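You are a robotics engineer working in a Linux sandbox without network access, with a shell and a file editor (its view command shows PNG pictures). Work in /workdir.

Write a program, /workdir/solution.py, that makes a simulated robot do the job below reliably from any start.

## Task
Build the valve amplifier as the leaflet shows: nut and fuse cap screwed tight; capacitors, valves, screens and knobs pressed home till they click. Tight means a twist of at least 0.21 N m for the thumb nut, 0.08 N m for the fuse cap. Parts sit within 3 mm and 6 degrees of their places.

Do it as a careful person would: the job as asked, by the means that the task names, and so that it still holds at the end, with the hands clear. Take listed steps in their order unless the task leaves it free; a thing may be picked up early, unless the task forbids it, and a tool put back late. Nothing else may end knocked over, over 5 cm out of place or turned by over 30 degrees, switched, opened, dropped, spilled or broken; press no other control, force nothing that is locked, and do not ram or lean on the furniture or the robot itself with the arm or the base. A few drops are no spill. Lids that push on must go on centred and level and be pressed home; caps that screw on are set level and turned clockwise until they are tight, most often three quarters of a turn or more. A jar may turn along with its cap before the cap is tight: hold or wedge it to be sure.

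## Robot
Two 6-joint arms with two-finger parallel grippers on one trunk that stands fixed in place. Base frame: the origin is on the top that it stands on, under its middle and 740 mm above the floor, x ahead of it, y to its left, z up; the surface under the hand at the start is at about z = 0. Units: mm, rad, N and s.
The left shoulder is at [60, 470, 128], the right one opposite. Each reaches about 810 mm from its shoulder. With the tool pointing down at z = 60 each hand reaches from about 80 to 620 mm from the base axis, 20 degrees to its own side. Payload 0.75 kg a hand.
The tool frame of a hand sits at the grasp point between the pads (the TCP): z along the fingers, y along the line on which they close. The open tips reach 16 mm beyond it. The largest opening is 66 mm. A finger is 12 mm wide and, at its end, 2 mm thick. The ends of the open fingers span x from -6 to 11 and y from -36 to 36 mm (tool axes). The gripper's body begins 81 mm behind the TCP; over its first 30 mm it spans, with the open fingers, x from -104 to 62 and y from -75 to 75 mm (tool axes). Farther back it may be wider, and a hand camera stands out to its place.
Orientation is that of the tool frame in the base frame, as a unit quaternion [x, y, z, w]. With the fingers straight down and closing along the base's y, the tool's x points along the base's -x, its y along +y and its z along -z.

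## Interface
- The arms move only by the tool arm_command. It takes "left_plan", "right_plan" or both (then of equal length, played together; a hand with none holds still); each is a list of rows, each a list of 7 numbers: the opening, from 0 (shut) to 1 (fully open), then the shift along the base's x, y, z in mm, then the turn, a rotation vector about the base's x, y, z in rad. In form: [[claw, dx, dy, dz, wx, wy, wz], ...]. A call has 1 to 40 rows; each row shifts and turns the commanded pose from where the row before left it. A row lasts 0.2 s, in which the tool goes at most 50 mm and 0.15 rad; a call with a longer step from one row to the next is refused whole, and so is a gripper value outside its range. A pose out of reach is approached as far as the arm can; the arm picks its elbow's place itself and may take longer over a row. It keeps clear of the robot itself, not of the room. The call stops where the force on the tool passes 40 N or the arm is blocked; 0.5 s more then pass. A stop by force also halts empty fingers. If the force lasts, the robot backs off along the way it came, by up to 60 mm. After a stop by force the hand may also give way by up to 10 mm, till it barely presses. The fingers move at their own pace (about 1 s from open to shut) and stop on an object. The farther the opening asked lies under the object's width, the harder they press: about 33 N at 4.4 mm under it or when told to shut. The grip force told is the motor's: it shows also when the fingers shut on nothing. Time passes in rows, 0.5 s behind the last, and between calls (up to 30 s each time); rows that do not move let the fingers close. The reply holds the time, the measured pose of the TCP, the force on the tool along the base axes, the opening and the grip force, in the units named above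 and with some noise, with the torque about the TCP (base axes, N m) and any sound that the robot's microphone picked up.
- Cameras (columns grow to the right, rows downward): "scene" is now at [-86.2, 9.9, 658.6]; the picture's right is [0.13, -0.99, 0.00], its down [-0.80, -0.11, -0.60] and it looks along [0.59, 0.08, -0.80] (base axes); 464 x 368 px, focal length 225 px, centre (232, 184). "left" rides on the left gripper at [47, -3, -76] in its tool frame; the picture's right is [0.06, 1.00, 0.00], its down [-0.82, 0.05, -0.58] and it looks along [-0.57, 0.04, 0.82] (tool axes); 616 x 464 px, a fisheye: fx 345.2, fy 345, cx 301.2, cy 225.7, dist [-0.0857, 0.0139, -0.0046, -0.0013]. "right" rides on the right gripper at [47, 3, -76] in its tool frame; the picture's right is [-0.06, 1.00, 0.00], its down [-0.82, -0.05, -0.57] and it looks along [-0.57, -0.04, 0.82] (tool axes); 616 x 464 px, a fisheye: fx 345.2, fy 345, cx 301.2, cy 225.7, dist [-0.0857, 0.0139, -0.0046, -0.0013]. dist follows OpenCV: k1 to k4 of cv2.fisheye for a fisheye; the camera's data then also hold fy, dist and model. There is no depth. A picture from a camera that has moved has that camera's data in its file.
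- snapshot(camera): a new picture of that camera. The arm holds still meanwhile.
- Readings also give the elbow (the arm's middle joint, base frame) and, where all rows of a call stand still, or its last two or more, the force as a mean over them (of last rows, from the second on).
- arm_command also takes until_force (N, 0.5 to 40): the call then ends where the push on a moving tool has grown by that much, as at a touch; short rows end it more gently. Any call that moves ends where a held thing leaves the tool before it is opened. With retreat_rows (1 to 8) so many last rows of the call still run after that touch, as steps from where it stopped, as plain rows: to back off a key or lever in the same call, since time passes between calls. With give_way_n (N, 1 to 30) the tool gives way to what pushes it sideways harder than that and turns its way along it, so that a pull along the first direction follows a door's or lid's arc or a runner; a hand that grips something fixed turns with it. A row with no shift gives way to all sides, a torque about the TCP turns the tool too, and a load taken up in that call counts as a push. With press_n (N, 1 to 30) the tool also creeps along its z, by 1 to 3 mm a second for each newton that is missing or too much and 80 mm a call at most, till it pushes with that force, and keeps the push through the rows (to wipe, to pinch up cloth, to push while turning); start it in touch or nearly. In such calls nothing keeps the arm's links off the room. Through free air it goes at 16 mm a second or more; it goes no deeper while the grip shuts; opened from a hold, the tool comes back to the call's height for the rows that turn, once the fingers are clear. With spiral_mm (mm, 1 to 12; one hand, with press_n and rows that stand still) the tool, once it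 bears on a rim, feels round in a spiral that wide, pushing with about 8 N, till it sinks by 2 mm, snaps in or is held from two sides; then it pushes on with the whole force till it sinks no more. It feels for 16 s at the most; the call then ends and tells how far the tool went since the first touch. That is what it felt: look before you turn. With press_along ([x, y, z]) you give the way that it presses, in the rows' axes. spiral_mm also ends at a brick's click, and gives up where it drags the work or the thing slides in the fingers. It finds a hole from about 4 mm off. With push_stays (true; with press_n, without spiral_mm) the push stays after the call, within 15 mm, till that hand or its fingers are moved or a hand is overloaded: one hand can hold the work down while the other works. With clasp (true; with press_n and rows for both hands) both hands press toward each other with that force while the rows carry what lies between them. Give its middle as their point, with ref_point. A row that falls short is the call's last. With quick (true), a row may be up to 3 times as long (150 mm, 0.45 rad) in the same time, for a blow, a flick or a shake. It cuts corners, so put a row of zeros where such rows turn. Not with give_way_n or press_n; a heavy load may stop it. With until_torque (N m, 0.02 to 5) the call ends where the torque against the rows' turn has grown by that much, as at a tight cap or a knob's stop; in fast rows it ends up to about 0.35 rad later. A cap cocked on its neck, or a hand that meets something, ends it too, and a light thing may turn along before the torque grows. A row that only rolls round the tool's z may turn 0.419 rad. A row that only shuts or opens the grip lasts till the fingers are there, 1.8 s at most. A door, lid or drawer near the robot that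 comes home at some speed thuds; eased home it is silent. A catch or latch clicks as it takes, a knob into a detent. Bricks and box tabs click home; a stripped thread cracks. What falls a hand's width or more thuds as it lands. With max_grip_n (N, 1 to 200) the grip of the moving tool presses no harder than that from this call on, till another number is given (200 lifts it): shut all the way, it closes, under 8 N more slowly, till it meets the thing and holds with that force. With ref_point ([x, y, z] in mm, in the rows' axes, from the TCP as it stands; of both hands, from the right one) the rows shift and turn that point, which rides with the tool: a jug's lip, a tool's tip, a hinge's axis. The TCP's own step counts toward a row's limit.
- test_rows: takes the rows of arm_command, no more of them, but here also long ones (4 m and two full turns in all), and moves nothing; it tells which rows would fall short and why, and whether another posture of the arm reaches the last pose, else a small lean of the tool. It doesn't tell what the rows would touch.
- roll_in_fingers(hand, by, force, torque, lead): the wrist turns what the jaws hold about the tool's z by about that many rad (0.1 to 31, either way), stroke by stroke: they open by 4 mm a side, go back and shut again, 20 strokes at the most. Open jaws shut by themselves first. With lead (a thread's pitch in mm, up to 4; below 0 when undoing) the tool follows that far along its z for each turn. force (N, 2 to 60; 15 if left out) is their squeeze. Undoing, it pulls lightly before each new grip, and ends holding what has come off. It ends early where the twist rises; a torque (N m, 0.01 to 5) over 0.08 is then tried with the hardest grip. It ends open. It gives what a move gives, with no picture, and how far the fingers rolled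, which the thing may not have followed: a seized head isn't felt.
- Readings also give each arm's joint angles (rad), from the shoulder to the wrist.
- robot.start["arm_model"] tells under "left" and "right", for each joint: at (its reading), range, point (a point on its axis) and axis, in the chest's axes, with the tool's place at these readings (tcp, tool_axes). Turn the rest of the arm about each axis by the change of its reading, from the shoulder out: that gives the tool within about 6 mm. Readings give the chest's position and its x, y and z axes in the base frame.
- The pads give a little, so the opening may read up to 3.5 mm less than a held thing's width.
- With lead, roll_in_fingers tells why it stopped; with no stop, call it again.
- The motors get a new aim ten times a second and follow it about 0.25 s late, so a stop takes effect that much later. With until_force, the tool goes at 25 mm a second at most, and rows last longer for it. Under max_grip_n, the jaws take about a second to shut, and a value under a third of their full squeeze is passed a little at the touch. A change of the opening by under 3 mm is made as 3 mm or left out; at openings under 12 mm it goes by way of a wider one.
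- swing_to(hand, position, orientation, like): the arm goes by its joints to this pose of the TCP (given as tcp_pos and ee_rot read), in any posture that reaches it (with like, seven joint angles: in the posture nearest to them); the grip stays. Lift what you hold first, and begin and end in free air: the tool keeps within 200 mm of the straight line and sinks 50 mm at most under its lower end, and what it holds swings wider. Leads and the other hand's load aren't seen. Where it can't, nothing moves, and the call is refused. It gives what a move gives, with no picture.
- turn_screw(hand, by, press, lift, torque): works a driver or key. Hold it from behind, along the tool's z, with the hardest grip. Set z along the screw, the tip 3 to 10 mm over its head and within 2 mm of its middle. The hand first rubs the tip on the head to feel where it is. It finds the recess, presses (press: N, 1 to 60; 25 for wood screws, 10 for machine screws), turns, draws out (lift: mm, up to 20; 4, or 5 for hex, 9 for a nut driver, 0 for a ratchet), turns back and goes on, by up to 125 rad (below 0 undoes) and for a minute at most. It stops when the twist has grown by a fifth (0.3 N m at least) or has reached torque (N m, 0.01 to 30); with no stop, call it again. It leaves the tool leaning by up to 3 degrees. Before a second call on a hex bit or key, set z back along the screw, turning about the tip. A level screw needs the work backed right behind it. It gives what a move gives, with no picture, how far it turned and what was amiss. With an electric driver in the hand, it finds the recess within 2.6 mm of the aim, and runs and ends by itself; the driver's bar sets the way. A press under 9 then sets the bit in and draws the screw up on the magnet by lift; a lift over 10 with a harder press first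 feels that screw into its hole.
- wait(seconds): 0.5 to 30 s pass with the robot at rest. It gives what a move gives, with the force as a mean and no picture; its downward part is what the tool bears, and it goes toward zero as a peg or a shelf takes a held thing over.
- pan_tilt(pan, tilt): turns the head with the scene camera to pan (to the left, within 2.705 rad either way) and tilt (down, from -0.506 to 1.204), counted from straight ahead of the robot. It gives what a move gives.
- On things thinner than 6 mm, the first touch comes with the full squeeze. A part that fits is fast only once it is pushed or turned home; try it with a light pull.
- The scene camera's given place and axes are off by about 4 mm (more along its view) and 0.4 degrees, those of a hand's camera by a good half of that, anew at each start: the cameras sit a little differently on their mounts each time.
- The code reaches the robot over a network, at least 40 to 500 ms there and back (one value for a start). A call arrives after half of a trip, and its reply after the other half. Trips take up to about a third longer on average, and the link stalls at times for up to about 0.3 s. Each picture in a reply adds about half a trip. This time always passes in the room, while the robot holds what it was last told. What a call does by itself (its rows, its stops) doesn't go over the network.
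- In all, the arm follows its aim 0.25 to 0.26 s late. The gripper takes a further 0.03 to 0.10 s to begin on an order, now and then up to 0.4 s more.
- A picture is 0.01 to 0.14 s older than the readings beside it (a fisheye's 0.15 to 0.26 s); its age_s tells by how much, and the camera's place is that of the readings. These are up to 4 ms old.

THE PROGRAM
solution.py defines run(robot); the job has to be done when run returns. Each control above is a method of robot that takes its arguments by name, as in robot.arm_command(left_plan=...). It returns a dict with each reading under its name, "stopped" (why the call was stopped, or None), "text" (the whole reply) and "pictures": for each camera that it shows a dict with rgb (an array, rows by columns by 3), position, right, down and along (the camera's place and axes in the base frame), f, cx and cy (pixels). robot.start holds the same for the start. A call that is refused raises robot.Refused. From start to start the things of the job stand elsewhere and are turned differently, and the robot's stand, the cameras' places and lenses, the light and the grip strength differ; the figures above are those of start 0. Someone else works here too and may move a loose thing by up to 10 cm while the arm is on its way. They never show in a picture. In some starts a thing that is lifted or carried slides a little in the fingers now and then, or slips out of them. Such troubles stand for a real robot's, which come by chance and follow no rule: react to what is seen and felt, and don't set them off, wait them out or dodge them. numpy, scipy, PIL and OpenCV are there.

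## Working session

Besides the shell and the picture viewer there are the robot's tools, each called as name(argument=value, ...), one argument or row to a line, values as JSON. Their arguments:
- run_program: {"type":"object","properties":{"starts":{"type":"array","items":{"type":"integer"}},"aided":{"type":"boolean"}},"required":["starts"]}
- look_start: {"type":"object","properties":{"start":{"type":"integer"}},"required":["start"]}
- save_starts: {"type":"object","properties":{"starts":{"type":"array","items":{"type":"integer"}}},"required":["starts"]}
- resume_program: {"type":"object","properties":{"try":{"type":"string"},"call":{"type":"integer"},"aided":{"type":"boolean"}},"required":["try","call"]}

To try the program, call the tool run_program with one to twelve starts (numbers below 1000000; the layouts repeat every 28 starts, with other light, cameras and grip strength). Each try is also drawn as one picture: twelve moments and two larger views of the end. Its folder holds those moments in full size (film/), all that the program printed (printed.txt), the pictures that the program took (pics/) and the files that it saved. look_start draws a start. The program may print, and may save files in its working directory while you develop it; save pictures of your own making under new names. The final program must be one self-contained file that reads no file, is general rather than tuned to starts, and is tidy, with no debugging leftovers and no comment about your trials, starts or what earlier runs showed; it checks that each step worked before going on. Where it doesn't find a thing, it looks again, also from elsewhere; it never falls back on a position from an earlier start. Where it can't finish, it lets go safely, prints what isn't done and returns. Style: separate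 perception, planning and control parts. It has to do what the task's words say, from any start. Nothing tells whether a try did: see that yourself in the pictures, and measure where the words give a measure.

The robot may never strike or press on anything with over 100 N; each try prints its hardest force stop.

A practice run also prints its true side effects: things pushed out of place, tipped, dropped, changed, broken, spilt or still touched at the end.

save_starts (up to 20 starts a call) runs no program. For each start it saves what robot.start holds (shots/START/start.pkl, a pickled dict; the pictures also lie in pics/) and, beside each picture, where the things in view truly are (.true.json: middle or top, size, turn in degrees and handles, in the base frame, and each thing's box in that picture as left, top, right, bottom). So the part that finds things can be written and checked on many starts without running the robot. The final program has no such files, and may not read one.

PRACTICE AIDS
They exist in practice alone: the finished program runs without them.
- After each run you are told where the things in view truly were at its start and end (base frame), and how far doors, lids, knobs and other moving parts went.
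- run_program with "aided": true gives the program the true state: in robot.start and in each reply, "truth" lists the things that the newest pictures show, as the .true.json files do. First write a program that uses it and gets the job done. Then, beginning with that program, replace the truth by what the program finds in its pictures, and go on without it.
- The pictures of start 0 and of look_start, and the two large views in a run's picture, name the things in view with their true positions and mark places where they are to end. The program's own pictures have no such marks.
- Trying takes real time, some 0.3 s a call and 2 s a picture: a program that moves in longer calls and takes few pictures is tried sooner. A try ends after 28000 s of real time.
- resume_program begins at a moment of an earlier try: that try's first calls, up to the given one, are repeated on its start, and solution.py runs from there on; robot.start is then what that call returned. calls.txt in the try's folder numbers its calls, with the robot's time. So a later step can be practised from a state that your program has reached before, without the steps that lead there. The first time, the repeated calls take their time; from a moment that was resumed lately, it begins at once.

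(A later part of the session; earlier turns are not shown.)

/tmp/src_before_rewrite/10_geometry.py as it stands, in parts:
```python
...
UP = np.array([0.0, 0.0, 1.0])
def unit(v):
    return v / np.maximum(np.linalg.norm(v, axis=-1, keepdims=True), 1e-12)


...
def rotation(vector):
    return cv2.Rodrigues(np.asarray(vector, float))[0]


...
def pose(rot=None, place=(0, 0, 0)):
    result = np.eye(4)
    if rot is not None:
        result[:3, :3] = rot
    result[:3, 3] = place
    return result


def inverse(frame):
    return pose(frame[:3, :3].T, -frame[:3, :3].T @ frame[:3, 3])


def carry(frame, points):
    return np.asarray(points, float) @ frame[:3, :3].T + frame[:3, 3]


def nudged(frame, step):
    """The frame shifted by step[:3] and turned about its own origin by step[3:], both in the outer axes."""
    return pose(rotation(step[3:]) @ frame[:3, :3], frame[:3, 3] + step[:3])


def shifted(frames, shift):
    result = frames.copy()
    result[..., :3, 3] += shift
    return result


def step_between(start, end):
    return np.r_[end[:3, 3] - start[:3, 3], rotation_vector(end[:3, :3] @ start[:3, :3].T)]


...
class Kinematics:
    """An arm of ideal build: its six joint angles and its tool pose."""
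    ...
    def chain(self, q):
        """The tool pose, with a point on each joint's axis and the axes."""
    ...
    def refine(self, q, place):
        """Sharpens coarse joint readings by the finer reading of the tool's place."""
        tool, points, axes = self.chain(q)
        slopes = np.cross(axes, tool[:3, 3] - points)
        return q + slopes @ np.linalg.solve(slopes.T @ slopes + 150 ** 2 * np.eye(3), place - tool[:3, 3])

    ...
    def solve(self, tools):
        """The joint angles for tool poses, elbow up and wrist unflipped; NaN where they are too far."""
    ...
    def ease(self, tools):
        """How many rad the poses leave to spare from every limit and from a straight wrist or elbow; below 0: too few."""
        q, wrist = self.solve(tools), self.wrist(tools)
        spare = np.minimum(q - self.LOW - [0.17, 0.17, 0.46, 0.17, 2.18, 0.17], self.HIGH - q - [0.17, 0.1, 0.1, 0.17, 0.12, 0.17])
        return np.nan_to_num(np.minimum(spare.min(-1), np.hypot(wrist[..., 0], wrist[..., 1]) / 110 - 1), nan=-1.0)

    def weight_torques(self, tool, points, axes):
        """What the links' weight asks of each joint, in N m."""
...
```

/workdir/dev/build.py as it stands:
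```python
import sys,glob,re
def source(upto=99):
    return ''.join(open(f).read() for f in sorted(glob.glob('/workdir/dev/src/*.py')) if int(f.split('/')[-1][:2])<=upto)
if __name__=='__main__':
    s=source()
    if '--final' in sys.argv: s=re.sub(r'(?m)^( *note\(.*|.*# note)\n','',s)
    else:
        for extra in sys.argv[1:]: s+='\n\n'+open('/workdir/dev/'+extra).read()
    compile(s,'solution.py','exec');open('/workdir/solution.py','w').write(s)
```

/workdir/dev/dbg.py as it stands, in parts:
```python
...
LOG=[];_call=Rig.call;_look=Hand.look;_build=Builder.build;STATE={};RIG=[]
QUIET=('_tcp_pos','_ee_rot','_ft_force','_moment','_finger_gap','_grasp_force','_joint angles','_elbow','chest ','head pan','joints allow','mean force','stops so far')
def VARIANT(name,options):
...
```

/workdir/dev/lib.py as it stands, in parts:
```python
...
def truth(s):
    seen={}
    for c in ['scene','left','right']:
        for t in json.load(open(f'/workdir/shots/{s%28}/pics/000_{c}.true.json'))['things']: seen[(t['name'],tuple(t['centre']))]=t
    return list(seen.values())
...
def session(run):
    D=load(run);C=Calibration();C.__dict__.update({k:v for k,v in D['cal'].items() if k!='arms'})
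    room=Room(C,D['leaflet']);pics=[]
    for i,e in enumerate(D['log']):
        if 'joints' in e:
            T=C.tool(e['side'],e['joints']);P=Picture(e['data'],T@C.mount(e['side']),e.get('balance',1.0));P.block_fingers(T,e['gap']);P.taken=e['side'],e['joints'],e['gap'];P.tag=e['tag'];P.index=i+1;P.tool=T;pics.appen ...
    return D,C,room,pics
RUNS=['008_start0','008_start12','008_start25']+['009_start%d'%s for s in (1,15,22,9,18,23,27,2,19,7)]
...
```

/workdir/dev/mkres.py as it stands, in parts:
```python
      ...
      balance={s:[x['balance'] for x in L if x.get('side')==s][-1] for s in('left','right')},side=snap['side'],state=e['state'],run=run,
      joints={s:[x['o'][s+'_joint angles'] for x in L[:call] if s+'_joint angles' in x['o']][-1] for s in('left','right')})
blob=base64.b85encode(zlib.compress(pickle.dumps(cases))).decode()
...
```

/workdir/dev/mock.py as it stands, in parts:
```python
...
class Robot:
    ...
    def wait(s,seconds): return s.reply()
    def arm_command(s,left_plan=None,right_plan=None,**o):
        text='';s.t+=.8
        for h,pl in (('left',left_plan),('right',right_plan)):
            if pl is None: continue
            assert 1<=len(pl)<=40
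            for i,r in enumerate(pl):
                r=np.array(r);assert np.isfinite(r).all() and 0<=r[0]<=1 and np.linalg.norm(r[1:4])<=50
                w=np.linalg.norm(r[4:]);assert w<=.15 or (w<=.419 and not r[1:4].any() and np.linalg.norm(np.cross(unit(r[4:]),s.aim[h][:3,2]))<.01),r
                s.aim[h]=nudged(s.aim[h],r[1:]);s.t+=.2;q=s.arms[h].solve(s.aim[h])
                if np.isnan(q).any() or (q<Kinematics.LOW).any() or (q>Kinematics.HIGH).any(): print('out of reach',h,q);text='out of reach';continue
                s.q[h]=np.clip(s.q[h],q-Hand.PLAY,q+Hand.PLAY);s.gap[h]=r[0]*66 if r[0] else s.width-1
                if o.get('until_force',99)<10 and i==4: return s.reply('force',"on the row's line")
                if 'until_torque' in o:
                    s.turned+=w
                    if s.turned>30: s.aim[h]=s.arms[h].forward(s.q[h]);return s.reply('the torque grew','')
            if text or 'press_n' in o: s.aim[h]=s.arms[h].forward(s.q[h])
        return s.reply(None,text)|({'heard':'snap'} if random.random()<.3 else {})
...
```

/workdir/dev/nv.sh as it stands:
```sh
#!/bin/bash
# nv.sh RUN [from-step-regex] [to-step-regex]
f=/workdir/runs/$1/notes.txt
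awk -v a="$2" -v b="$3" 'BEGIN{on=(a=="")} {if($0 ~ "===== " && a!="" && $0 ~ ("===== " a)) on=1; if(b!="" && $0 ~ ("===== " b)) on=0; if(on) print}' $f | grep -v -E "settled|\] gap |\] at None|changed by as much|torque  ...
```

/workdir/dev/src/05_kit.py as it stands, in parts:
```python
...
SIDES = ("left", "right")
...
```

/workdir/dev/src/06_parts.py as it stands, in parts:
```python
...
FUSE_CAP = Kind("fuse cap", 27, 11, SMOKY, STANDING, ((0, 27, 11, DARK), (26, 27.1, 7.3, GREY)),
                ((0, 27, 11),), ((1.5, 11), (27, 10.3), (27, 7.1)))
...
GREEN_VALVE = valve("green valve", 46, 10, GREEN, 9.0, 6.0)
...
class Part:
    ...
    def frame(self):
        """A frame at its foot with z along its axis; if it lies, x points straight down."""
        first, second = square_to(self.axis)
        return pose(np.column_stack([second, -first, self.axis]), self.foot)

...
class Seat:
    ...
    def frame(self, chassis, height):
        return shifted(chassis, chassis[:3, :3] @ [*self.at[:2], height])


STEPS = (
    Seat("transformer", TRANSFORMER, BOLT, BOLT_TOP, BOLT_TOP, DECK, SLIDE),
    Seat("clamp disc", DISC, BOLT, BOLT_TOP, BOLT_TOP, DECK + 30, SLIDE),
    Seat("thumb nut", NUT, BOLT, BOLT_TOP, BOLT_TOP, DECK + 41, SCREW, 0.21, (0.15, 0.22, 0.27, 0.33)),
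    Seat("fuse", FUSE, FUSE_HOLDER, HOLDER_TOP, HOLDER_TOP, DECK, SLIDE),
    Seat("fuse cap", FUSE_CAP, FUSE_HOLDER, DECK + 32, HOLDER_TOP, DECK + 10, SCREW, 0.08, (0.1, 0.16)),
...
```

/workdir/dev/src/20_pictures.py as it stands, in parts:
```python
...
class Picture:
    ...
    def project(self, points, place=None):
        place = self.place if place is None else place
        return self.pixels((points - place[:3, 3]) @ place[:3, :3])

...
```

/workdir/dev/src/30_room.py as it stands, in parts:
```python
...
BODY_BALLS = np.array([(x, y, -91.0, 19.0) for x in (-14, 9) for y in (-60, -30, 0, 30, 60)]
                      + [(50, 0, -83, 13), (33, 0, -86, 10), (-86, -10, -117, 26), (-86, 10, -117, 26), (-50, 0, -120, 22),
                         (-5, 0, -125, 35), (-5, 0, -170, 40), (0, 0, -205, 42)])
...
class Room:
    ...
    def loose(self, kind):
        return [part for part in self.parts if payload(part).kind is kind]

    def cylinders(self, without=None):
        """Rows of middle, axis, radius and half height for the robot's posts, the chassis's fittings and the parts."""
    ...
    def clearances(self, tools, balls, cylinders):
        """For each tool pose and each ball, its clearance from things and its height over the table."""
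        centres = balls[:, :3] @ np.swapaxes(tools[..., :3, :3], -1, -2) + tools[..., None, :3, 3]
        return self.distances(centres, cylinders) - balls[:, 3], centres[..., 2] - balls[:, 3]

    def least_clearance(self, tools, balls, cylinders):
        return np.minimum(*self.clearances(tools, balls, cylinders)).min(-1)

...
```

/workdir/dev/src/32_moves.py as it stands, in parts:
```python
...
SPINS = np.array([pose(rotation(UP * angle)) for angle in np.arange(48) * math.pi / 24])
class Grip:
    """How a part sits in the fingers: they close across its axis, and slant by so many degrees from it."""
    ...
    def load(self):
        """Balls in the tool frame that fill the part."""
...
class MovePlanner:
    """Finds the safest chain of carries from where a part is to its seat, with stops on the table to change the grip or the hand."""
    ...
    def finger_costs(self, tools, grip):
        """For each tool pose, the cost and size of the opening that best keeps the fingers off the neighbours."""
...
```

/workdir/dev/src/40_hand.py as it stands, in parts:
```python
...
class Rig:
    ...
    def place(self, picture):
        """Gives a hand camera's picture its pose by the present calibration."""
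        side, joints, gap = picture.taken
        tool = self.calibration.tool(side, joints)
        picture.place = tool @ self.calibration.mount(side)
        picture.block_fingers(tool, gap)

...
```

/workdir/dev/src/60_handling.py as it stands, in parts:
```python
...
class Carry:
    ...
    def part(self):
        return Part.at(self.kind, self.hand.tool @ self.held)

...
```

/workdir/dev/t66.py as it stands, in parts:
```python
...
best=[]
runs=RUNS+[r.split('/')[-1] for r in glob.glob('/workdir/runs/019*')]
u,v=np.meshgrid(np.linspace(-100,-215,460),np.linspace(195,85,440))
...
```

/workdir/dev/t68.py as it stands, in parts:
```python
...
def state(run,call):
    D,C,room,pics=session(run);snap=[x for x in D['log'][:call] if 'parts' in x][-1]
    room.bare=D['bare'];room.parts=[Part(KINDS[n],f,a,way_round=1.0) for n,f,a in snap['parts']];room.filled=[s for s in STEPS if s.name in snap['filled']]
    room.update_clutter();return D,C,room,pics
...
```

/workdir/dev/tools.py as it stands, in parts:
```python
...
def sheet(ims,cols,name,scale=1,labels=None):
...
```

```bash
cd /workdir/dev && cat > t69.py <<'E'
from t68 import *
D,C,room,pics=state('019_start313',222);seat=STEPS[4]
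print(C.chassis_places[0],C.chassis_places[-1],[t for t in truth(313) if 'chassis' in t['name']][0])
f=seat.frame(C.chassis,seat.home);print(f[:3,3])
for side in SIDES:
    arm=C.arms[side];tools=f@SPINS@Grip(FUSE_CAP,0).tool
    print(side,np.linalg.norm((f[:3,3]-arm.shoulder)[:2]),arm.ease(tools).max(),arm.ease(shifted(tools,UP*37)).max(),arm.solve(tools[0]),arm.solve(shifted(tools[0],UP*37)),room.least_clearance(tools,BODY_BALLS,room.cylinders()).max())
print('all layouts: reach to the fuse holder, bolt')
for s in range(28):
    t=[t for t in truth(s) if 'chassis' in t['name']][0];ch=pose(rotation(UP*math.radians(t['yaw'])),[*t['centre'][:2],0])
    print(s,t['centre'][:2],t['yaw'],[int(min(np.linalg.norm((seat.frame(ch,0)[:3,3]-C.arms[h].shoulder)[:2]) for h in SIDES)) for seat in (STEPS[4],STEPS[2])],end=' | ')
print()
D,C,room,pics=state('019_start318',488);part=room.loose(GREEN_VALVE)[0];seat=STEPS[len(room.filled)];P=MovePlanner(room,part,seat,[]);arm=C.arms['left']
print(room.leaflet)
for slant in (105,-105,-115,115,128,-128):
    grip=Grip(GREEN_VALVE,slant);tools=part.frame@SPINS@grip.tool
    roll=np.abs(tools[...,2,1]);us=(tools[...,2,2]<(-0.55 if slant>0 else -0.45))&(roll<0.51);tools=tools[us]
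    th,tb=room.clearances(tools,BODY_BALLS,P.cylinders)
    for t,a,b,c,d in zip(tools,th.min(-1),tb.min(-1),P.finger_costs(tools,grip)[0],roll[us]):
        if arm.ease(t)>-0.2: print(slant,'roll %.2f ease %.2f %.2f things %.0f table %.0f fing %.1f'%(t[2,1],arm.ease(t),arm.ease(shifted(t,UP*50)),a,b,c))
E
OMP_NUM_THREADS=1 python3 t69.py
```

```text
[380.5   64.14  -1.49] [377.69  64.76  -1.5 ] {'name': 'amplifier chassis', 'centre': [379.0, 64.0, 46.0], 'size': [320.0, 200.0, 92.0], 'yaw': -86.0, 'tilt': 0, 'foot_top_z': [0.0, 92.0], 'box': [379, -17, 621, 201]}
[447.78 -48.1   50.  ]
left 647.1476396746502 -1.0 -1.0 [0.93  nan  nan  nan  nan  nan] [0.93  nan  nan  nan  nan  nan] 89.01854705810547
right 573.0432070318919 0.13683490042443475 -0.06663570798922319 [ 0.83  0.91  0.63  0.    1.6  -0.81] [ 0.83  0.95  0.43  0.    1.76 -0.81] 89.01854705810547
all layouts: reach to the fuse holder, bolt
0 [348.0, 50.0] -90.0 [533, 467] | 1 [320.0, 61.0] 10.0 [490, 395] | 2 [296.0, 2.0] -83.0 [478, 452] | 3 [298.0, 0.0] -90.0 [462, 468] | 4 [348.0, 50.0] -90.0 [533, 467] | 5 [379.0, 64.0] -86.0 [573, 473] | 6 [346.0, 72.0] -89.0 [551, 449] | 7 [269.0, 96.0] -177.0 [452, 534] | 8 [348.0, 50.0] -90.0 [533, 467] | 9 [235.0, 74.0] 2.0 [439, 345] | 10 [291.0, 70.0] 2.0 [481, 364] | 11 [348.0, 50.0] -90.0 [533, 467] | 12 [200.0, 192.0] 2.0 [331, 223] | 13 [341.0, 41.0] -94.0 [513, 476] | 14 [348.0, 50.0] -90.0 [533, 467] | 15 [394.0, 44.0] -90.0 [560, 506] | 16 [348.0, 50.0] -90.0 [533, 467] | 17 [389.0, 43.0] -91.0 [553, 505] | 18 [228.0, 67.0] 176.0 [459, 542] | 19 [195.0, 196.0] 0.0 [329, 215] | 20 [348.0, 50.0] -90.0 [533, 467] | 21 [297.0, -12.0] -89.0 [455, 475] | 22 [298.0, 0.0] -90.0 [462, 468] | 23 [193.0, 60.0] 101.0 [310, 423] | 24 [226.0, 167.0] 7.0 [356, 261] | 25 [327.0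, 293.0] 96.0 [204, 363] | 26 [298.0, 0.0] -90.0 [462, 468] | 27 [303.0, 144.0] 176.0 [398, 524] | 
[[  1.     0.08   0.   510.13]
 [ -0.08   1.     0.    50.95]
 [  0.     0.     1.     0.  ]
 [  0.     0.     0.     1.  ]]
105 roll 0.00 ease -0.12 -0.13 things -16 table 84 fing 0.0
105 roll -0.13 ease -0.06 -0.09 things -29 table 76 fing 3.0
105 roll -0.26 ease -0.01 -0.06 things -40 table 66 fing inf
105 roll -0.38 ease 0.02 -0.05 things -50 table 55 fing inf
105 roll -0.50 ease -0.00 -0.20 things -58 table 42 fing inf
105 roll 0.50 ease -0.09 -0.16 things 40 table 42 fing inf
105 roll 0.38 ease -0.16 -0.22 things 26 table 55 fing inf
105 roll 0.13 ease -0.20 -0.18 things -3 table 76 fing 3.0
-105 roll -0.50 ease 0.14 0.18 things 16 table 44 fing inf
-105 roll -0.38 ease 0.16 0.19 things 26 table 57 fing inf
-105 roll -0.26 ease 0.17 0.16 things 12 table 69 fing inf
-105 roll -0.13 ease 0.16 0.12 things -3 table 74 fing 1.0
-105 roll -0.00 ease 0.14 0.07 things -17 table 75 fing 0.0
-105 roll 0.13 ease 0.12 0.00 things -29 table 74 fing 1.0
-105 roll 0.26 ease 0.07 -0.10 things -41 table 69 fing inf
-105 roll 0.38 ease 0.01 -1.00 things -51 table 57 fing inf
-105 roll 0.50 ease -0.14 -1.00 things -60 table 44 fing inf
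-115 roll -0.50 ease 0.29 0.35 things 37 table 39 fing inf
-115 roll -0.38 ease 0.31 0.37 things 25 table 51 fing inf
-115 roll -0.26 ease 0.32 0.37 things 11 table 61 fing inf
-115 roll -0.13 ease 0.32 0.37 things -2 table 62 fing 0.0
-115 roll -0.00 ease 0.31 0.36 things -16 table 63 fing 0.0
-115 roll 0.13 ease 0.29 0.34 things -28 table 62 fing 1.0
-115 roll 0.26 ease 0.26 0.31 things -39 table 61 fing inf
-115 roll 0.38 ease 0.22 0.28 things -49 table 51 fing inf
-115 roll 0.50 ease 0.18 0.23 things -58 table 39 fing inf
115 roll 0.00 ease -0.09 -0.10 things -15 table 63 fing 0.0
115 roll -0.13 ease 0.02 -0.02 things -27 table 61 fing 3.0
115 roll -0.26 ease 0.10 0.04 things -38 table 58 fing inf
115 roll -0.38 ease 0.16 0.09 things -47 table 48 fing inf
115 roll -0.50 ease 0.20 0.13 things -55 table 36 fing inf
115 roll 0.50 ease 0.05 -0.04 things 37 table 36 fing inf
115 roll 0.38 ease -0.07 -0.14 things 24 table 48 fing inf
115 roll 0.26 ease -0.19 -0.24 things 10 table 58 fing inf
128 roll 0.00 ease 0.06 0.00 things -14 table 32 fing 0.0
128 roll -0.13 ease 0.13 0.15 things -25 table 30 fing 1.0
128 roll -0.26 ease 0.21 0.25 things -34 table 28 fing inf
128 roll -0.38 ease 0.30 0.32 things -42 table 25 fing inf
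128 roll -0.50 ease 0.33 0.37 things -49 table 21 fing inf
128 roll 0.50 ease 0.15 0.19 things 31 table 21 fing inf
128 roll 0.38 ease 0.08 0.03 things 19 table 25 fing inf
128 roll 0.26 ease -0.05 -0.16 things 8 table 28 fing inf
128 roll 0.13 ease -0.20 -0.17 things -3 table 30 fing 1.0
-128 roll -0.50 ease 0.16 0.23 things 34 table 29 fing inf
-128 roll -0.38 ease 0.10 0.19 things 21 table 40 fing inf
-128 roll -0.26 ease 0.06 0.17 things 9 table 42 fing inf
-128 roll -0.13 ease 0.06 0.18 things -3 table 43 fing 0.0
-128 roll -0.00 ease 0.09 0.21 things -14 table 44 fing 0.0
-128 roll 0.13 ease 0.15 0.26 things -26 table 43 fing 0.0
-128 roll 0.26 ease 0.23 0.32 things -36 table 42 fing inf
-128 roll 0.38 ease 0.31 0.40 things -45 table 40 fing inf
-128 roll 0.50 ease 0.32 0.39 things -52 table 29 fing inf
```

```bash
cd /workdir/dev && cat > t70.py <<'E'
from lib import *
best=[]
for run in RUNS+['019_start318']:
    D,C,room,pics=session(run);L=room.leaflet
    for P in pics:
        e=carry(inverse(L),P.eye)
        if abs(e[1])>270:
            X=carry(L,np.array([[x,np.sign(e[1])*210,z] for x in (0,100,200) for z in (0,120)]))
            px=P.project(X);ok=((px>0)&(px<[615,463])).all(-1)&(((X-P.eye)@P.place[:3,2])>30)
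            if ok.sum()>=5: best.append((e[0]+0.3*abs(e[1]),run,P.index,P.rgb.astype(np.uint8)))
    best=sorted(best,key=lambda b:-b[0])[:4]
print([b[:3] for b in best]);sheet([b[3] for b in best],2,'a',1)
E
OMP_NUM_THREADS=1 python3 t70.py
```

```text
[(np.float64(155.3233944842968), '009_start18', 42), (np.float64(127.01131465233456), '019_start318', 518), (np.float64(122.22419557541261), '009_start7', 21), (np.float64(120.69053556643115), '019_start318', 544)]
```

View /workdir/v/a.png

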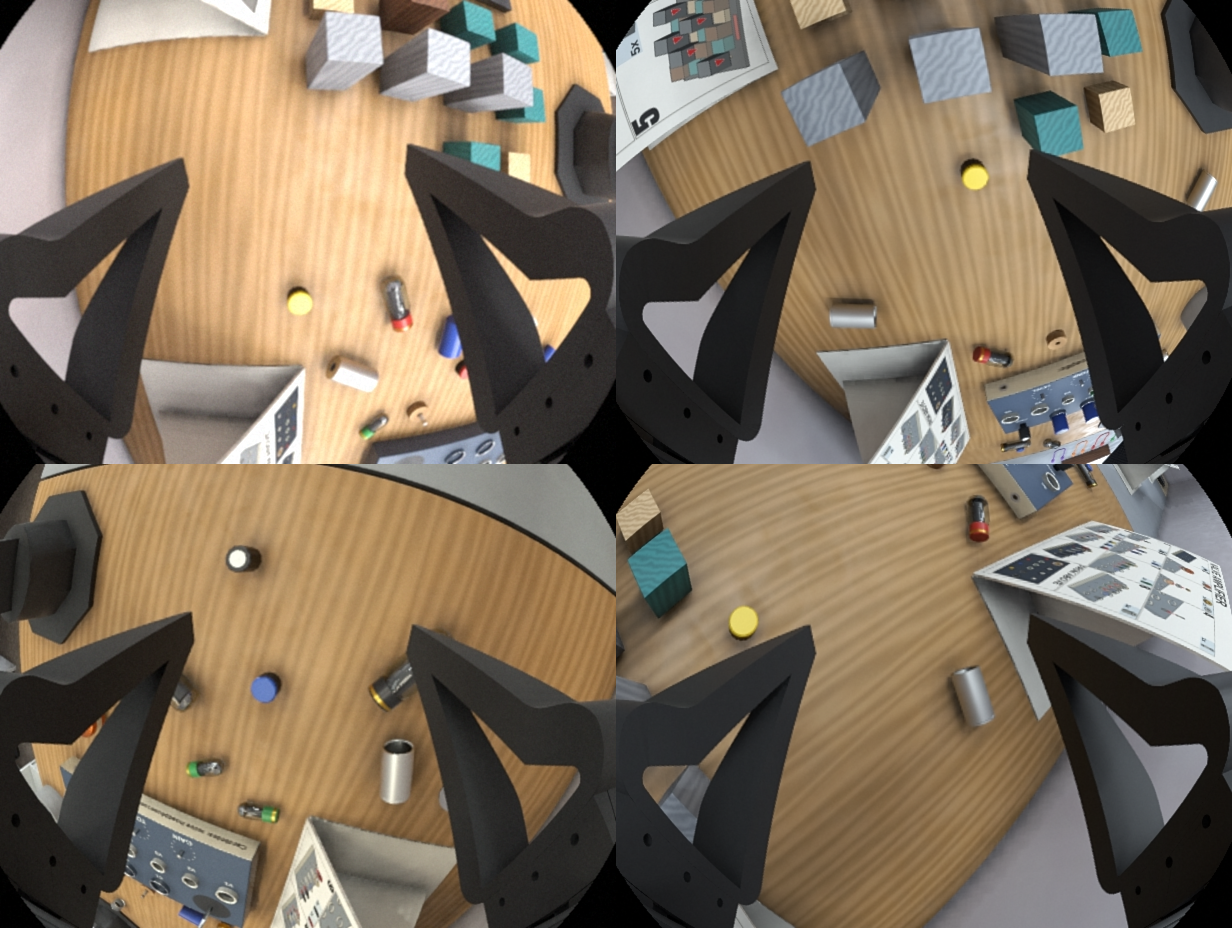

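```bash
cd /workdir/dev && f() { awk -v a="$2" -v b="$3" '{split($1,x,"[");n=x[2]+0; if(n>=a&&n<=b) print}' /workdir/runs/$1/notes.txt | sed -E 's/ +/ /g; s/\[ /[/g; s/ \]/]/g' | cut -c1-170; }; sh nv.sh 019_start315 transformer clamp | tail -14; echo; sh nv.sh 019_start320 "fuse$" "fuse cap" | head -40; echo; sh nv.sh 019_start317 "fuse$" "fuse cap"|head -60
```

```text
[55 168s] plan left 0 0.77 8.00 [156.2 290.1 15.] [0. 0. 1.] -> None
[59 177s] at False [1.4 -1. 0.2] [0.2 -0.8 4.2]
[60 178s] taken [1.6 0.6 21.6] [0. 0.1 -57.3]
[64 187s] in hand 0.95 [-0.6 -0.1 0.6 -0. 0. -0.]
[64 187s] track 0.83 shift [0.4 0.1 0.1]
[67 194s] peck [0.2 -0.5 -5.3] [0.1 -0.1] [8.5 -10.8 -2.5] 56.60
[68 194s] in hand 0.94 [-0. -0. 0.1 0. 0. 0.]
[68 194s] track 0.86 shift [-0.1 -0.2 0.3]
[68 194s] seen [0.4 -1. -5.5]
[69 198s] down [-0.2 -0.6 10.3] [1.6 -2.3 0.2] 56.60
[70 200s] down [-0.2 -0.9 5.3] [1.9 -1.2 0.9] 56.60
[70 200s] TROUBLE the ring transformer does not go all the way down
[73 204s] GIVEN UP the ring transformer does not go all the way down
[74 209s] END cpu 53.94 MB 269

[204 474s] ===== fuse
[206 480s] look fuse stand standing fit 0.80 view 1.00 way 0.00 0.00 moved [0.7 1.2 0.] turn 0.00
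[206 480s] plan left 0 0.20 16.00 [226.4 -1.2 18.] [0. 0. 1.] -> None
[211 489s] at False [-1.3 -0.9 0.6] [0.2 -1.3 2.3]
[211 489s] variant fuse grip 200
[212 491s] taken [2.4 -1.8 34.3] [-0. 0.5 -57.3]
[217 500s] in hand 0.85 [-3.9 0.1 3.5 0. -3.4 0.]
[217 500s] track 0.73 shift [0.4 1. -0.3]
[221 507s] peck [0.9 -1.3 -2.4] [-0.4 0.6] [1.7 -1.7 15.6] 5.40
[222 507s] in hand 0.71 [1.1 -0.1 2.6 0. -0.1 0.]
[222 507s] track 0.72 shift [-0.4 0.3 -0.1]
[222 507s] seen [0.3 -0.6 -5.1]
[223 510s] down [3.9 -8.9 8.7] [2.7 -4.6 18.6] 5.40
[224 511s] down [3.7 -9.2 8.4] [4.3 -7.9 21.1] 5.10
[224 511s] TROUBLE the fuse does not go all the way down
[227 515s] GIVEN UP the fuse does not go all the way down
[228 517s] END cpu 75.59 MB 269

[204 481s] ===== fuse
[207 492s] look fuse stand standing fit 0.73 view 1.00 way 0.00 0.00 moved [0.1 -1.1 0.] turn 0.00
[207 492s] plan right 28 16.01 16.00 [360.6 -186.8 18.] [0. 0. 1.] -> None
[211 500s] at False [1.2 -0.1 2.9] [-4. -4.7 0.3]
[211 500s] variant fuse grip 20
[212 502s] taken [-10.8 -1.4 33.] [27.2 -0.1 -50.5]
[217 515s] in hand 1.00 [-0.1 0. 0.5 0. 0.1 -0.]
[217 515s] track 0.98 shift [0.6 2.1 0.9]
[222 524s] TROUBLE the right hand does not get where it is to be
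[230 541s] touch z off 7.79 [-0.2 -0.1 -1.1]
[231 543s] touch z off -0.46 [-1.2 -0.7 -0.3]
[235 551s] look fuse stand standing fit 0.77 view 1.00 way 1.00 0.00 moved [1.2 1.5 0.] turn 0.00
[235 551s] plan right -28 19.23 16.00 [362.2 -186.7 18.] [0. 0. 1.] -> None
[239 561s] at False [-0.6 -0.3 -0.5] [1.9 0.4 3.3]
[239 561s] variant fuse grip 20
[240 563s] taken [17.4 1.3 35.1] [-27. -0.3 -50.6]
[242 567s] TROUBLE the right arm does not reach that far
[250 579s] touch z off 8.99 [-4.4 -1.8 -1.3]
[251 582s] touch z off -0.52 [0.3 1.4 0.8]
[255 588s] look fuse stand standing fit 0.81 view 1.00 way 1.00 0.00 moved [-0.9 -0.4 0.] turn 0.00
[255 588s] plan right 28 28.75 16.00 [366.2 -184.5 18.] [0. 0. 1.] -> None
[259 597s] at False [0.1 0.5 -0.2] [-1.2 -1.3 2.7]
[259 597s] variant fuse grip 20
[260 599s] taken [-11.3 1.4 33.8] [27.2 0.3 -50.4]
[265 613s] in hand 1.00 [-0. -0.1 0.7 0. 0.1 -0.]
[265 613s] track 0.98 shift [1.1 0.4 1.2]
[268 619s] peck [-0.3 -0.6 -2.1] [-0.1 0.] [3.6 7.5 2.8] 5.50
[269 619s] in hand 1.00 [-0.2 0. 0.3 -0. 0.1 0.]
[269 619s] track 0.96 shift [1.4 0.3 0.3]
[269 619s] seen [-0.5 -0.6 -1.7]
[276 634s] peck [-0. -0.5 -16.4] [0.2 0.6] [8.5 22.5 0.5] 5.50
[277 636s] down [0.7 0.4 -1.4] [6.7 17.7 4.] 5.50
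```

```bash
cd /workdir/dev && cat t33.py; cat t24.py
```

```text
from tools import *
import sys
np.set_printoptions(precision=1,suppress=True,linewidth=170)
L=load(sys.argv[1])['log']
for rng in sys.argv[2:]:
    a,b=map(int,rng.split('-'))
    for i in range(a,b+1):
        e=L[i-1]
        for side in ('left','right'):
            pl=e['args'].get(side+'_plan')
            if pl is not None:
                T=e['tool'][side];print(i,len(pl),'claw %.2f'%pl[-1][0],'cmd',np.sum(pl,0)[1:4],np.degrees(np.sum(pl,0)[4:]),'tool',T[:3,3],'z',T[:3,2]*57.3,'F',np.array(e['o'][side+'_ft_force']),'M',e['o'][side+'_moment'],'gap',e['o'][side+'_finger_gap'],{k:v for k,v in e['args'].items() if 'plan' not in k and k!='press_along'})
    print()
from lib import *
KINDS={k.name:k for k in KIT}
def stocked(run):
    D,C,room,pics=session(run)
    room.parts=[Part(KINDS[n],f,a,fit,1,w) for n,f,a,fit,w in pickle.load(open(f'stock_{run}.pkl','rb'))]
    for P in pics: room.bare|=bare_cells(P,room.cells)
    room.update_clutter();return room,pics
LK=[]
if __name__=='__main__':
  for run in RUNS[int(sys.argv[1])::2]:
    room,pics=stocked(run);loose=list(room.parts);out=[];t=time.time()
    for seat in STEPS:
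        tgt=seat.frame(room.calibration.chassis,seat.home)[:3,3]
        part=min([p for p in loose if p.kind is (FUSE_STAND if seat.kind is FUSE else seat.kind)],key=lambda p:np.linalg.norm(p.middle-tgt));loose.remove(part);w=''
        for k in range(5):
            m=MovePlanner(room,part,seat,[]).plan()
            if m is None: w+='NONE';break
            T=lookout(room,m.side,part,m.take.tool,[]);arm=room.calibration.arms[m.side]
            if T is None: w+='NOLOOK'
            else:
                eye=(T@room.calibration.mount(m.side))[:3,3];sg=unit(eye-part.middle);LK.append((part.state==LYING and part.kind in TUBES,abs(sg@part.axis),sg[2],np.linalg.norm(eye-part.middle),travel_time(arm.solve(T),arm.solve(m.take.tool)),room.least_clearance(T,hand_balls(66),room.cylinders())))
            if k==0: w+='%.0f:'%m.cost
            w+='%s%d%s '%(m.side[0],m.grip.slant,'' if m.take.opening>=min(66,m.grip.width+16) else '!');room.parts.remove(part)
            if m.stop is None: room.filled.append(seat);break
            part=m.stop;room.parts.append(part)
        out.append(seat.name[-4:].replace(' ','')+' '+w.strip())
    print(run[4:],'%.0fs'%(time.time()-t),' | '.join(out),flush=True)
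  a=np.array(LK,float)
  for f in (0,1): print(np.percentile(a[a[:,0]==f],[0,5,50,95,100],axis=0))
```

```bash
cd /workdir/dev && python3 t33.py 019_start317 215-222 265-277 | cut -c1-200; python3 t33.py 019_start308 345-362 | cut -c1-200; python3 t33.py 019_start315 64-70 | cut -c1-200
```

```text
215 27 claw 0.00 cmd [-19.5 309.8  14.4] [ 32.4 -33.7 176.7] tool [341.9 130.3 117.9] z [ 18.3  17.7 -51.3] F [-0.6 -0.7  0.9] M [-0.17, 0.01, -0.09] gap 5.5 {}
216 11 claw 0.00 cmd [ 2.1 -4.  -4.3] [ 2.6 -0.1 -0.2] tool [341.8 127.   95.9] z [ 18.   18.7 -51.1] F [ 8.4 22.   1.4] M [-0.23, 0.13, -0.01] gap 5.5 {}
218 6 claw 0.00 cmd [ 0.3 10.5 -6.6] [ 0.1 -1.1  0.9] tool [345.8 136.9 106. ] z [ 19.2  20.7 -49.9] F [3.  8.8 2.9] M [-0.19, 0.15, -0.03] gap 5.5 {}
219 4 claw 0.00 cmd [-2.6 -0.9 -9. ] [-0.8  1.2 -0.5] tool [344.  135.3 101.2] z [ 18.5  19.9 -50.4] F [0.2 0.7 2.4] M [-0.18, -0.02, -0.01] gap 5.5 {}
220 4 claw 0.00 cmd [ 1.1 -0.3 -6.1] [-0.6 -0.7  0.6] tool [344.2 134.8  92.9] z [ 18.7  19.3 -50.6] F [-3.6 -8.6 -0.3] M [0.06, 0.01, 0.01] gap 5.5 {}
221 4 claw 0.00 cmd [ 0.2  0.9 10.6] [ 1.   0.3 -0.2] tool [342.7 135.9 100.1] z [ 18.3  19.8 -50.6] F [0.3 0.2 0.2] M [-0.18, 0.08, -0.02] gap 5.5 {}
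222 4 claw 0.00 cmd [ 2.4 -2.1 -6.6] [-0.5 -0.4 -0.4] tool [344.4 135.4  89.3] z [ 18.9  19.3 -50.5] F [ 7.1 15.7  1.9] M [-0.17, 0.16, -0.04] gap 5.5 {}

266 4 claw 0.00 cmd [-0.3  7.3 -6.3] [ 0.7 -0.4  0.3] tool [344.7 135.   97.1] z [ 18.6  20.  -50.4] F [-0.9 -3.4 -2.4] M [-0.01, -0.02, 0.04] gap 5.5 {}
267 4 claw 0.00 cmd [-1.5 -0.7 -0.7] [-0.9  0.   0.5] tool [344.6 135.1  97.5] z [ 18.6  20.1 -50.3] F [3.7 7.3 0. ] M [0.06, 0.07, 0.01] gap 5.5 {}
268 8 claw 0.00 cmd [ -1.1  -0.8 -15.3] [-0.6  0.4 -0.3] tool [343.7 134.6  92.7] z [ 18.6  19.7 -50.5] F [3.6 7.5 2.8] M [-0.26, 0.08, -0.08] gap 5.5 {}
270 6 claw 0.00 cmd [ 0.7  1.1 20.1] [0.3 0.  0.2] tool [343.  135.8 112.9] z [ 18.6  20.2 -50.3] F [ -7.4 -16.8  -3. ] M [0.23, -0.12, 0.0] gap 5.5 {}
271 5 claw 0.00 cmd [  2.8  -2.5 -19.8] [-1.   0.2 -0.8] tool [344.  135.1  91. ] z [ 18.4  19.2 -50.7] F [2.8 6.2 2.3] M [-0.05, 0.05, -0.03] gap 5.5 {}
272 4 claw 0.00 cmd [ 0.3  1.5 21.5] [ 1.6 -0.4  0.1] tool [344.8 136.1 111.6] z [ 18.7  20.1 -50.3] F [-3.2 -6.4 -0.8] M [0.03, -0.07, -0.02] gap 5.5 {}
273 5 claw 0.00 cmd [ -0.9  -2.4 -18.7] [-1.2  0.1  0.5] tool [344.  134.7  91.3] z [ 18.4  19.8 -50.5] F [ 7.2 18.9  4.5] M [-0.15, 0.14, -0.04] gap 5.5 {}
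274 5 claw 0.00 cmd [-0.   1.6 -0.2] [-0.6  0.3 -0.2] tool [344.  133.5  95.6] z [ 18.4  19.2 -50.8] F [ -7.4 -18.2  -2.7] M [0.2, -0.12, 0.02] gap 5.5 {}
275 4 claw 0.00 cmd [-0.2  2.   3. ] [ 0.7  0.1 -0.4] tool [344.6 134.5  98.1] z [ 18.4  19.2 -50.7] F [ -7.7 -16.8  -2.5] M [0.13, -0.01, 0.03] gap 5.5 {}
276 14 claw 0.00 cmd [-0.5 -0.2 -3.1] [ 0.8 -0.7  0.6] tool [344.4 135.2  78.1] z [ 18.3  19.1 -50.8] F [ 8.5 22.5  0.5] M [-0.2, 0.16, -0.02] gap 5.5 {}
277 7 claw 0.00 cmd [ -0.1  -0.7 -13.1] [-0.  0. -0.] tool [344.9 135.5  75. ] z [ 18.8  19.9 -50.4] F [ 6.7 17.7  4. ] M [-0.24, 0.14, 0.01] gap 5.5 {}

345 4 claw 0.00 cmd [-1.8 -3.  -3.7] [ 0.5 -0.3 -0.7] tool [411.   64.6  92. ] z [  0.8  -0.7 -57.3] F [-0.1 -0.2  2.3] M [0.11, 0.16, 0.02] gap 28.4 {}
346 4 claw 0.00 cmd [-1.6  2.8 -3.1] [0.6 1.2 1.1] tool [407.8  66.9  86.5] z [ -0.6   0.4 -57.3] F [-6.8  6.5 -1.2] M [-0.09, -0.16, 0.01] gap 28.4 {}
347 4 claw 0.00 cmd [3.  0.  7.2] [-1.  -1.4 -0.6] tool [409.2  66.   85.9] z [ -0.3   0.2 -57.3] F [ 1.8 -2.2 -0.4] M [0.02, 0.1, 0.02] gap 28.4 {}
348 4 claw 0.00 cmd [0.7 0.2 2.7] [-0.4 -0.3  0.5] tool [410.   66.2  84. ] z [  0.1   0.1 -57.3] F [ 7.6 -8.8 -1.6] M [0.1, 0.17, 0.0] gap 28.4 {}
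349 6 claw 0.00 cmd [-1.2 -0.8 -7.2] [-0.4  0.3 -0.5] tool [410.   66.4  84. ] z [  0.2  -0.6 -57.3] F [ 4.9 -6.3  3.2] M [0.25, 0.16, -0.01] gap 28.4 {}
350 5 claw 0.00 cmd [ 0.8 -2.3 16.3] [ 0.1 -0.3  0.2] tool [411.3  65.1  97. ] z [  0.6  -0.5 -57.3] F [-2.2  4.1 -3.9] M [-0.22, -0.15, -0.02] gap 28.4 {}
351 4 claw 0.00 cmd [ -3.9   2.6 -18.5] [0.9 1.4 0.1] tool [408.1  66.8  87.3] z [ -0.2  -0.2 -57.3] F [ 3.7 -4.1  2.7] M [0.15, 0.11, 0.0] gap 28.4 {}
352 4 claw 0.00 cmd [ 4.7 -2.3  3.9] [-0.1 -0.9 -0. ] tool [410.1  64.6  91.1] z [  0.2  -0.6 -57.3] F [-8.3  9.2 -2.3] M [-0.09, -0.03, -0.03] gap 28.4 {}
353 4 claw 0.00 cmd [-1.   2.6 -4.2] [0.7 0.3 0. ] tool [410.1  66.3  88.5] z [  0.1   0.1 -57.3] F [-5.2  5.7 -0.5] M [-0.17, -0.07, -0.02] gap 28.4 {}
354 8 claw 0.00 cmd [ -1.3  -0.4 -12.5] [-0.6  0.2  0. ] tool [411.1  65.9  84.8] z [  0.3  -0.6 -57.3] F [ 1.4 -1.1 14.6] M [0.3, 0.2, 0.01] gap 28.4 {}
355 5 claw 0.00 cmd [ 1.4 -2.7 19.8] [-0.1 -0.5 -0.4] tool [410.8  65.6  90.3] z [  0.4  -0.2 -57.3] F [-6.1  7.3 -3.2] M [-0.2, -0.12, 0.01] gap 28.4 {}
356 9 claw 0.00 cmd [ -3.    1.4 -21.8] [0.6 1.1 0. ] tool [410.2  65.8  83.8] z [  0.1  -0.1 -57.3] F [ 1.5 -1.8 15.9] M [0.26, 0.19, -0.07] gap 28.4 {}
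357 5 claw 0.00 cmd [ 1.8 -1.6 25.8] [-0.9 -0.7  0.2] tool [410.6  64.9  93. ] z [ -0.1  -0.3 -57.3] F [-6.4  6.9 -2.6] M [-0.15, -0.22, -0.03] gap 28.4 {}
358 4 claw 0.00 cmd [-0.4  5.1 -8.9] [ 0.7 -0.1 -0.1] tool [409.6  67.3  84.2] z [ -0.1   0.2 -57.3] F [ 6.7 -8.3  1.1] M [0.08, 0.18, -0.03] gap 28.4 {}
359 4 claw 0.00 cmd [ 1.9 -1.5  8.2] [-0.7 -0.3  0.1] tool [408.7  67.8  85.6] z [ -0.4   0.3 -57.3] F [-1.   0.8 -3.5] M [-0.01, -0.07, -0.01] gap 28.4 {}
360 4 claw 0.00 cmd [ 2.8 -1.9  3.4] [-0.8 -0.8 -0. ] tool [412.   65.7  87.3] z [  0.3  -0.5 -57.3] F [ 7.1 -8.4 -1.4] M [0.16, 0.16, 0.03] gap 28.4 {}
361 4 claw 0.00 cmd [-4.9  3.9 -3.6] [1.1 0.9 0. ] tool [408.4  70.1  85.7] z [ -0.3   0.6 -57.3] F [ 3.9 -3.3 -2.9] M [-0.2, -0.07, 0.02] gap 28.4 {}
362 4 claw 0.00 cmd [ 4.5 -7.7  6.4] [-1.8 -0.8  0.2] tool [412.3  62.9  96.2] z [  0.6  -1.2 -57.3] F [-4.   4.1 -2.4] M [0.21, 0.07, 0.03] gap 28.4 {}

65 4 claw 0.00 cmd [-2.1 -4.1  0.3] [-1.2 -0.6  0.5] tool [373.9  40.  120.3] z [  0.2  -0.1 -57.3] F [ 12.2 -15.4  -1.7] M [0.16, 0.14, 0.02] gap 56.6 {}
66 4 claw 0.00 cmd [ 0.   0.4 -4.3] [ 0.3  0.4 -0.4] tool [373.5  40.4 118.3] z [  0.2  -0.  -57.3] F [ 11.4 -14.5  -1.7] M [0.18, 0.12, -0.01] gap 56.6 {}
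67 8 claw 0.00 cmd [  0.5  -0.  -15.3] [ 0.5  0.4 -0.1] tool [373.4  40.9 109. ] z [  0.2  -0.1 -57.3] F [  8.5 -10.8  -2.5] M [0.2, 0.02, -0.01] gap 56.6 {}
69 13 claw 0.00 cmd [  0.2   0.5 -49.1] [0.3 0.3 0.4] tool [373.9  40.9  72.8] z [  0.6  -1.  -57.3] F [ 1.6 -2.3  0.2] M [0.22, 0.07, 0.01] gap 56.6 {}
70 5 claw 0.00 cmd [-2.1  2.9 -8. ] [ 1.3  0.6 -0.2] tool [373.9  41.   67.8] z [  0.6  -0.5 -57.3] F [ 1.9 -1.2  0.9] M [0.16, 0.05, 0.02] gap 56.6 {}
```

```bash
cd /workdir/dev && cat > t71.py <<'E'
from lib import *
import glob
def replay(run):
    D=load(run);out={s:[] for s in SIDES};arms={s:Kinematics(s) for s in SIDES};aim={};last={}
    for i,e in enumerate(D['log']):
        o=e['o']
        for s in SIDES:
            if s+'_tcp_pos' not in o or e['kind']!='arm_command' or s+'_plan' not in e['args']: continue
            arm=arms[s];q=arm.refine(np.array(o[s+'_joint angles'],float)[[0,1,3,4,5,6]],np.array(o[s+'_tcp_pos'],float));T,pts,ax=arm.chain(q)
            rows=e['args'][s+'_plan'].astype(float)
            if s not in aim: aim[s]=T;last[s]=q;continue
            path=[aim[s]]
            for r in rows: path.append(nudged(path[-1],r[1:]))
            aim[s]=path[-1];ok=True
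            if "row's line" in e['text']:
                way=unit(step_between(path[0],path[-1])[:3]);aim[s]=shifted(aim[s],way*(step_between(aim[s],T)[:3]@way));ok=False
            elif o['stopped'] or 'out of reach' in e['text'] or 'press_n' in e['args']: aim[s]=T;ok=False
            w=np.r_[o[s+'_ft_force'],np.array(o[s+'_moment'])*1000]
            tau=(np.c_[np.cross(ax,T[:3,3]-pts),ax]@w)/1000
            out[s].append(dict(i=i+1,q=q,dq=q-last[s],e=arm.solve(aim[s])-q,tau=tau,g=arm.weight_torques(T,pts,ax),ok=ok,z=T[2,3],rest=int((np.abs(rows[::-1,1:]).sum(1)==0).cumprod().sum()),claw=rows[-1,0],path=arm.solve(np.array(path)),q0=last[s],T=T));last[s]=q
    return out
if __name__=='__main__':
    R={}
    for run in sorted(r.split('/')[-1] for r in glob.glob('/workdir/runs/019*')): R[run]=replay(run)
    pickle.dump(R,open('replay.pkl','wb'))
E
OMP_NUM_THREADS=1 python3 t71.py; cat > t72.py <<'E'
from lib import *
R=pickle.load(open('replay.pkl','rb'))
for run in R:
    for s in SIDES:
        d=[x for x in R[run][s] if x['ok'] and x['rest']>=2 and np.isfinite(x['e']).all()]
        if len(d)<40: continue
        E=np.degrees([x['e'] for x in d]);Tq=np.array([x['tau'] for x in d]);G=np.array([x['g'] for x in d]);dq=np.degrees([x['dq'] for x in d]);line=''
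        for j in (0,1,2,4):
            A=np.c_[Tq[:,j],G[:,j],np.ones(len(d))];w=np.ones(len(d))
            for _ in range(8):
                c=np.linalg.lstsq(A*w[:,None],E[:,j]*w,rcond=None)[0];r=E[:,j]-A@c;w=1/(1+(r/(3*np.median(abs(r))))**2)
            big=np.abs(dq[:,j])>1.0;f=-Tq[big,j]*np.sign(dq[big,j])
            line+=' | j%d K%4.0f res%.2f f%.2f/%.2f/%.2f'%(j+1,-57.3/c[0],1.48*np.median(abs(r)),*np.percentile(f,[20,50,80]))
        print(run[-3:],s[0],len(d),line)
E
OMP_NUM_THREADS=1 python3 t72.py
```

```text
308 l 214  | j1 K 245 res0.38 f-0.21/0.14/0.46 | j2 K 281 res0.89 f-0.57/0.24/0.84 | j3 K 255 res1.56 f0.36/1.67/2.94 | j5 K-974 res1.71 f-1.73/-0.37/0.23
308 r 97  | j1 K 360 res0.36 f-0.28/-0.12/0.13 | j2 K 274 res0.85 f-0.34/-0.09/1.09 | j3 K 379 res1.25 f1.13/2.07/2.66 | j5 K-601 res1.51 f-1.87/-0.35/0.40
309 l 530  | j1 K 413 res0.58 f-0.09/0.13/0.39 | j2 K 403 res1.26 f-0.90/0.08/0.89 | j3 K 234 res1.81 f0.99/2.04/3.47 | j5 K-806 res1.62 f-2.10/-0.36/0.13
309 r 162  | j1 K 479 res0.23 f-0.12/0.19/0.46 | j2 K 254 res0.57 f-0.46/0.55/1.24 | j3 K 354 res0.59 f1.00/1.41/2.58 | j5 K 566 res0.86 f-1.37/-0.05/0.30
310 l 273  | j1 K 469 res0.91 f-0.28/0.00/0.27 | j2 K 250 res1.24 f-0.37/0.36/0.92 | j3 K 410 res1.38 f1.05/1.68/2.79 | j5 K 877 res1.38 f-1.38/-0.21/0.14
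310 r 166  | j1 K 179 res0.39 f-0.29/-0.05/0.22 | j2 K 270 res0.63 f-0.37/0.35/0.93 | j3 K 393 res0.62 f0.77/1.31/2.42 | j5 K-964 res0.80 f-1.26/0.05/0.42
313 l 136  | j1 K 181 res0.52 f-0.15/0.12/0.46 | j2 K 232 res0.99 f-0.44/0.01/0.67 | j3 K 411 res1.00 f0.63/1.75/2.33 | j5 K-2128 res1.39 f-0.73/0.14/1.29
313 r 87  | j1 K-1313 res0.37 f-0.58/-0.03/0.56 | j2 K 195 res0.74 f-0.74/0.07/0.54 | j3 K 298 res0.66 f1.22/2.03/2.78 | j5 K-3452 res0.45 f-1.13/1.10/1.88
316 l 363  | j1 K1423 res0.30 f-0.22/0.03/0.31 | j2 K 344 res1.11 f-0.64/0.16/1.01 | j3 K 250 res1.60 f0.64/1.48/2.89 | j5 K-71737 res1.63 f-1.36/-0.06/0.41
316 r 244  | j1 K 417 res0.34 f-0.33/-0.02/0.41 | j2 K 274 res0.82 f-0.78/0.16/1.20 | j3 K 363 res0.78 f0.94/2.00/3.18 | j5 K7515 res1.27 f-1.61/-0.14/0.40
317 l 297  | j1 K 702 res0.40 f-0.23/0.05/0.37 | j2 K 370 res0.65 f-0.48/0.34/1.28 | j3 K 152 res1.86 f0.90/1.60/2.73 | j5 K-177 res1.74 f-1.43/-0.18/0.18
317 r 156  | j1 K 367 res0.43 f-0.34/-0.04/0.22 | j2 K 246 res0.60 f-0.86/0.20/1.35 | j3 K 434 res1.53 f1.12/1.77/3.28 | j5 K-3867 res1.42 f-1.96/-0.17/0.26
318 l 341  | j1 K 915 res0.59 f-0.43/0.08/0.47 | j2 K 298 res0.83 f-0.47/0.11/0.91 | j3 K 218 res1.39 f0.87/1.84/2.56 | j5 K-547 res1.58 f-1.21/-0.05/1.31
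318 r 69  | j1 K1038 res0.26 f-0.41/0.09/0.45 | j2 K 423 res0.36 f-0.46/-0.05/0.87 | j3 K 220 res0.49 f0.77/1.77/2.34 | j5 K1214 res0.35 f-1.18/0.30/1.51
319 l 330  | j1 K1788 res0.55 f-0.36/0.04/0.25 | j2 K 354 res0.81 f-0.65/0.45/1.06 | j3 K 195 res1.52 f0.75/1.38/2.73 | j5 K-394 res1.46 f-1.55/-0.13/0.19
319 r 135  | j1 K-455 res0.38 f-0.40/0.04/0.44 | j2 K 261 res1.27 f-0.91/0.35/1.03 | j3 K 252 res1.88 f0.93/1.89/3.24 | j5 K-652 res1.99 f-2.10/-0.22/0.79
320 l 123  | j1 K 144 res0.65 f-0.51/-0.15/0.19 | j2 K 422 res0.74 f-0.40/0.33/0.80 | j3 K 206 res0.55 f0.19/1.06/2.31 | j5 K-363 res0.68 f-0.86/0.05/0.35
```

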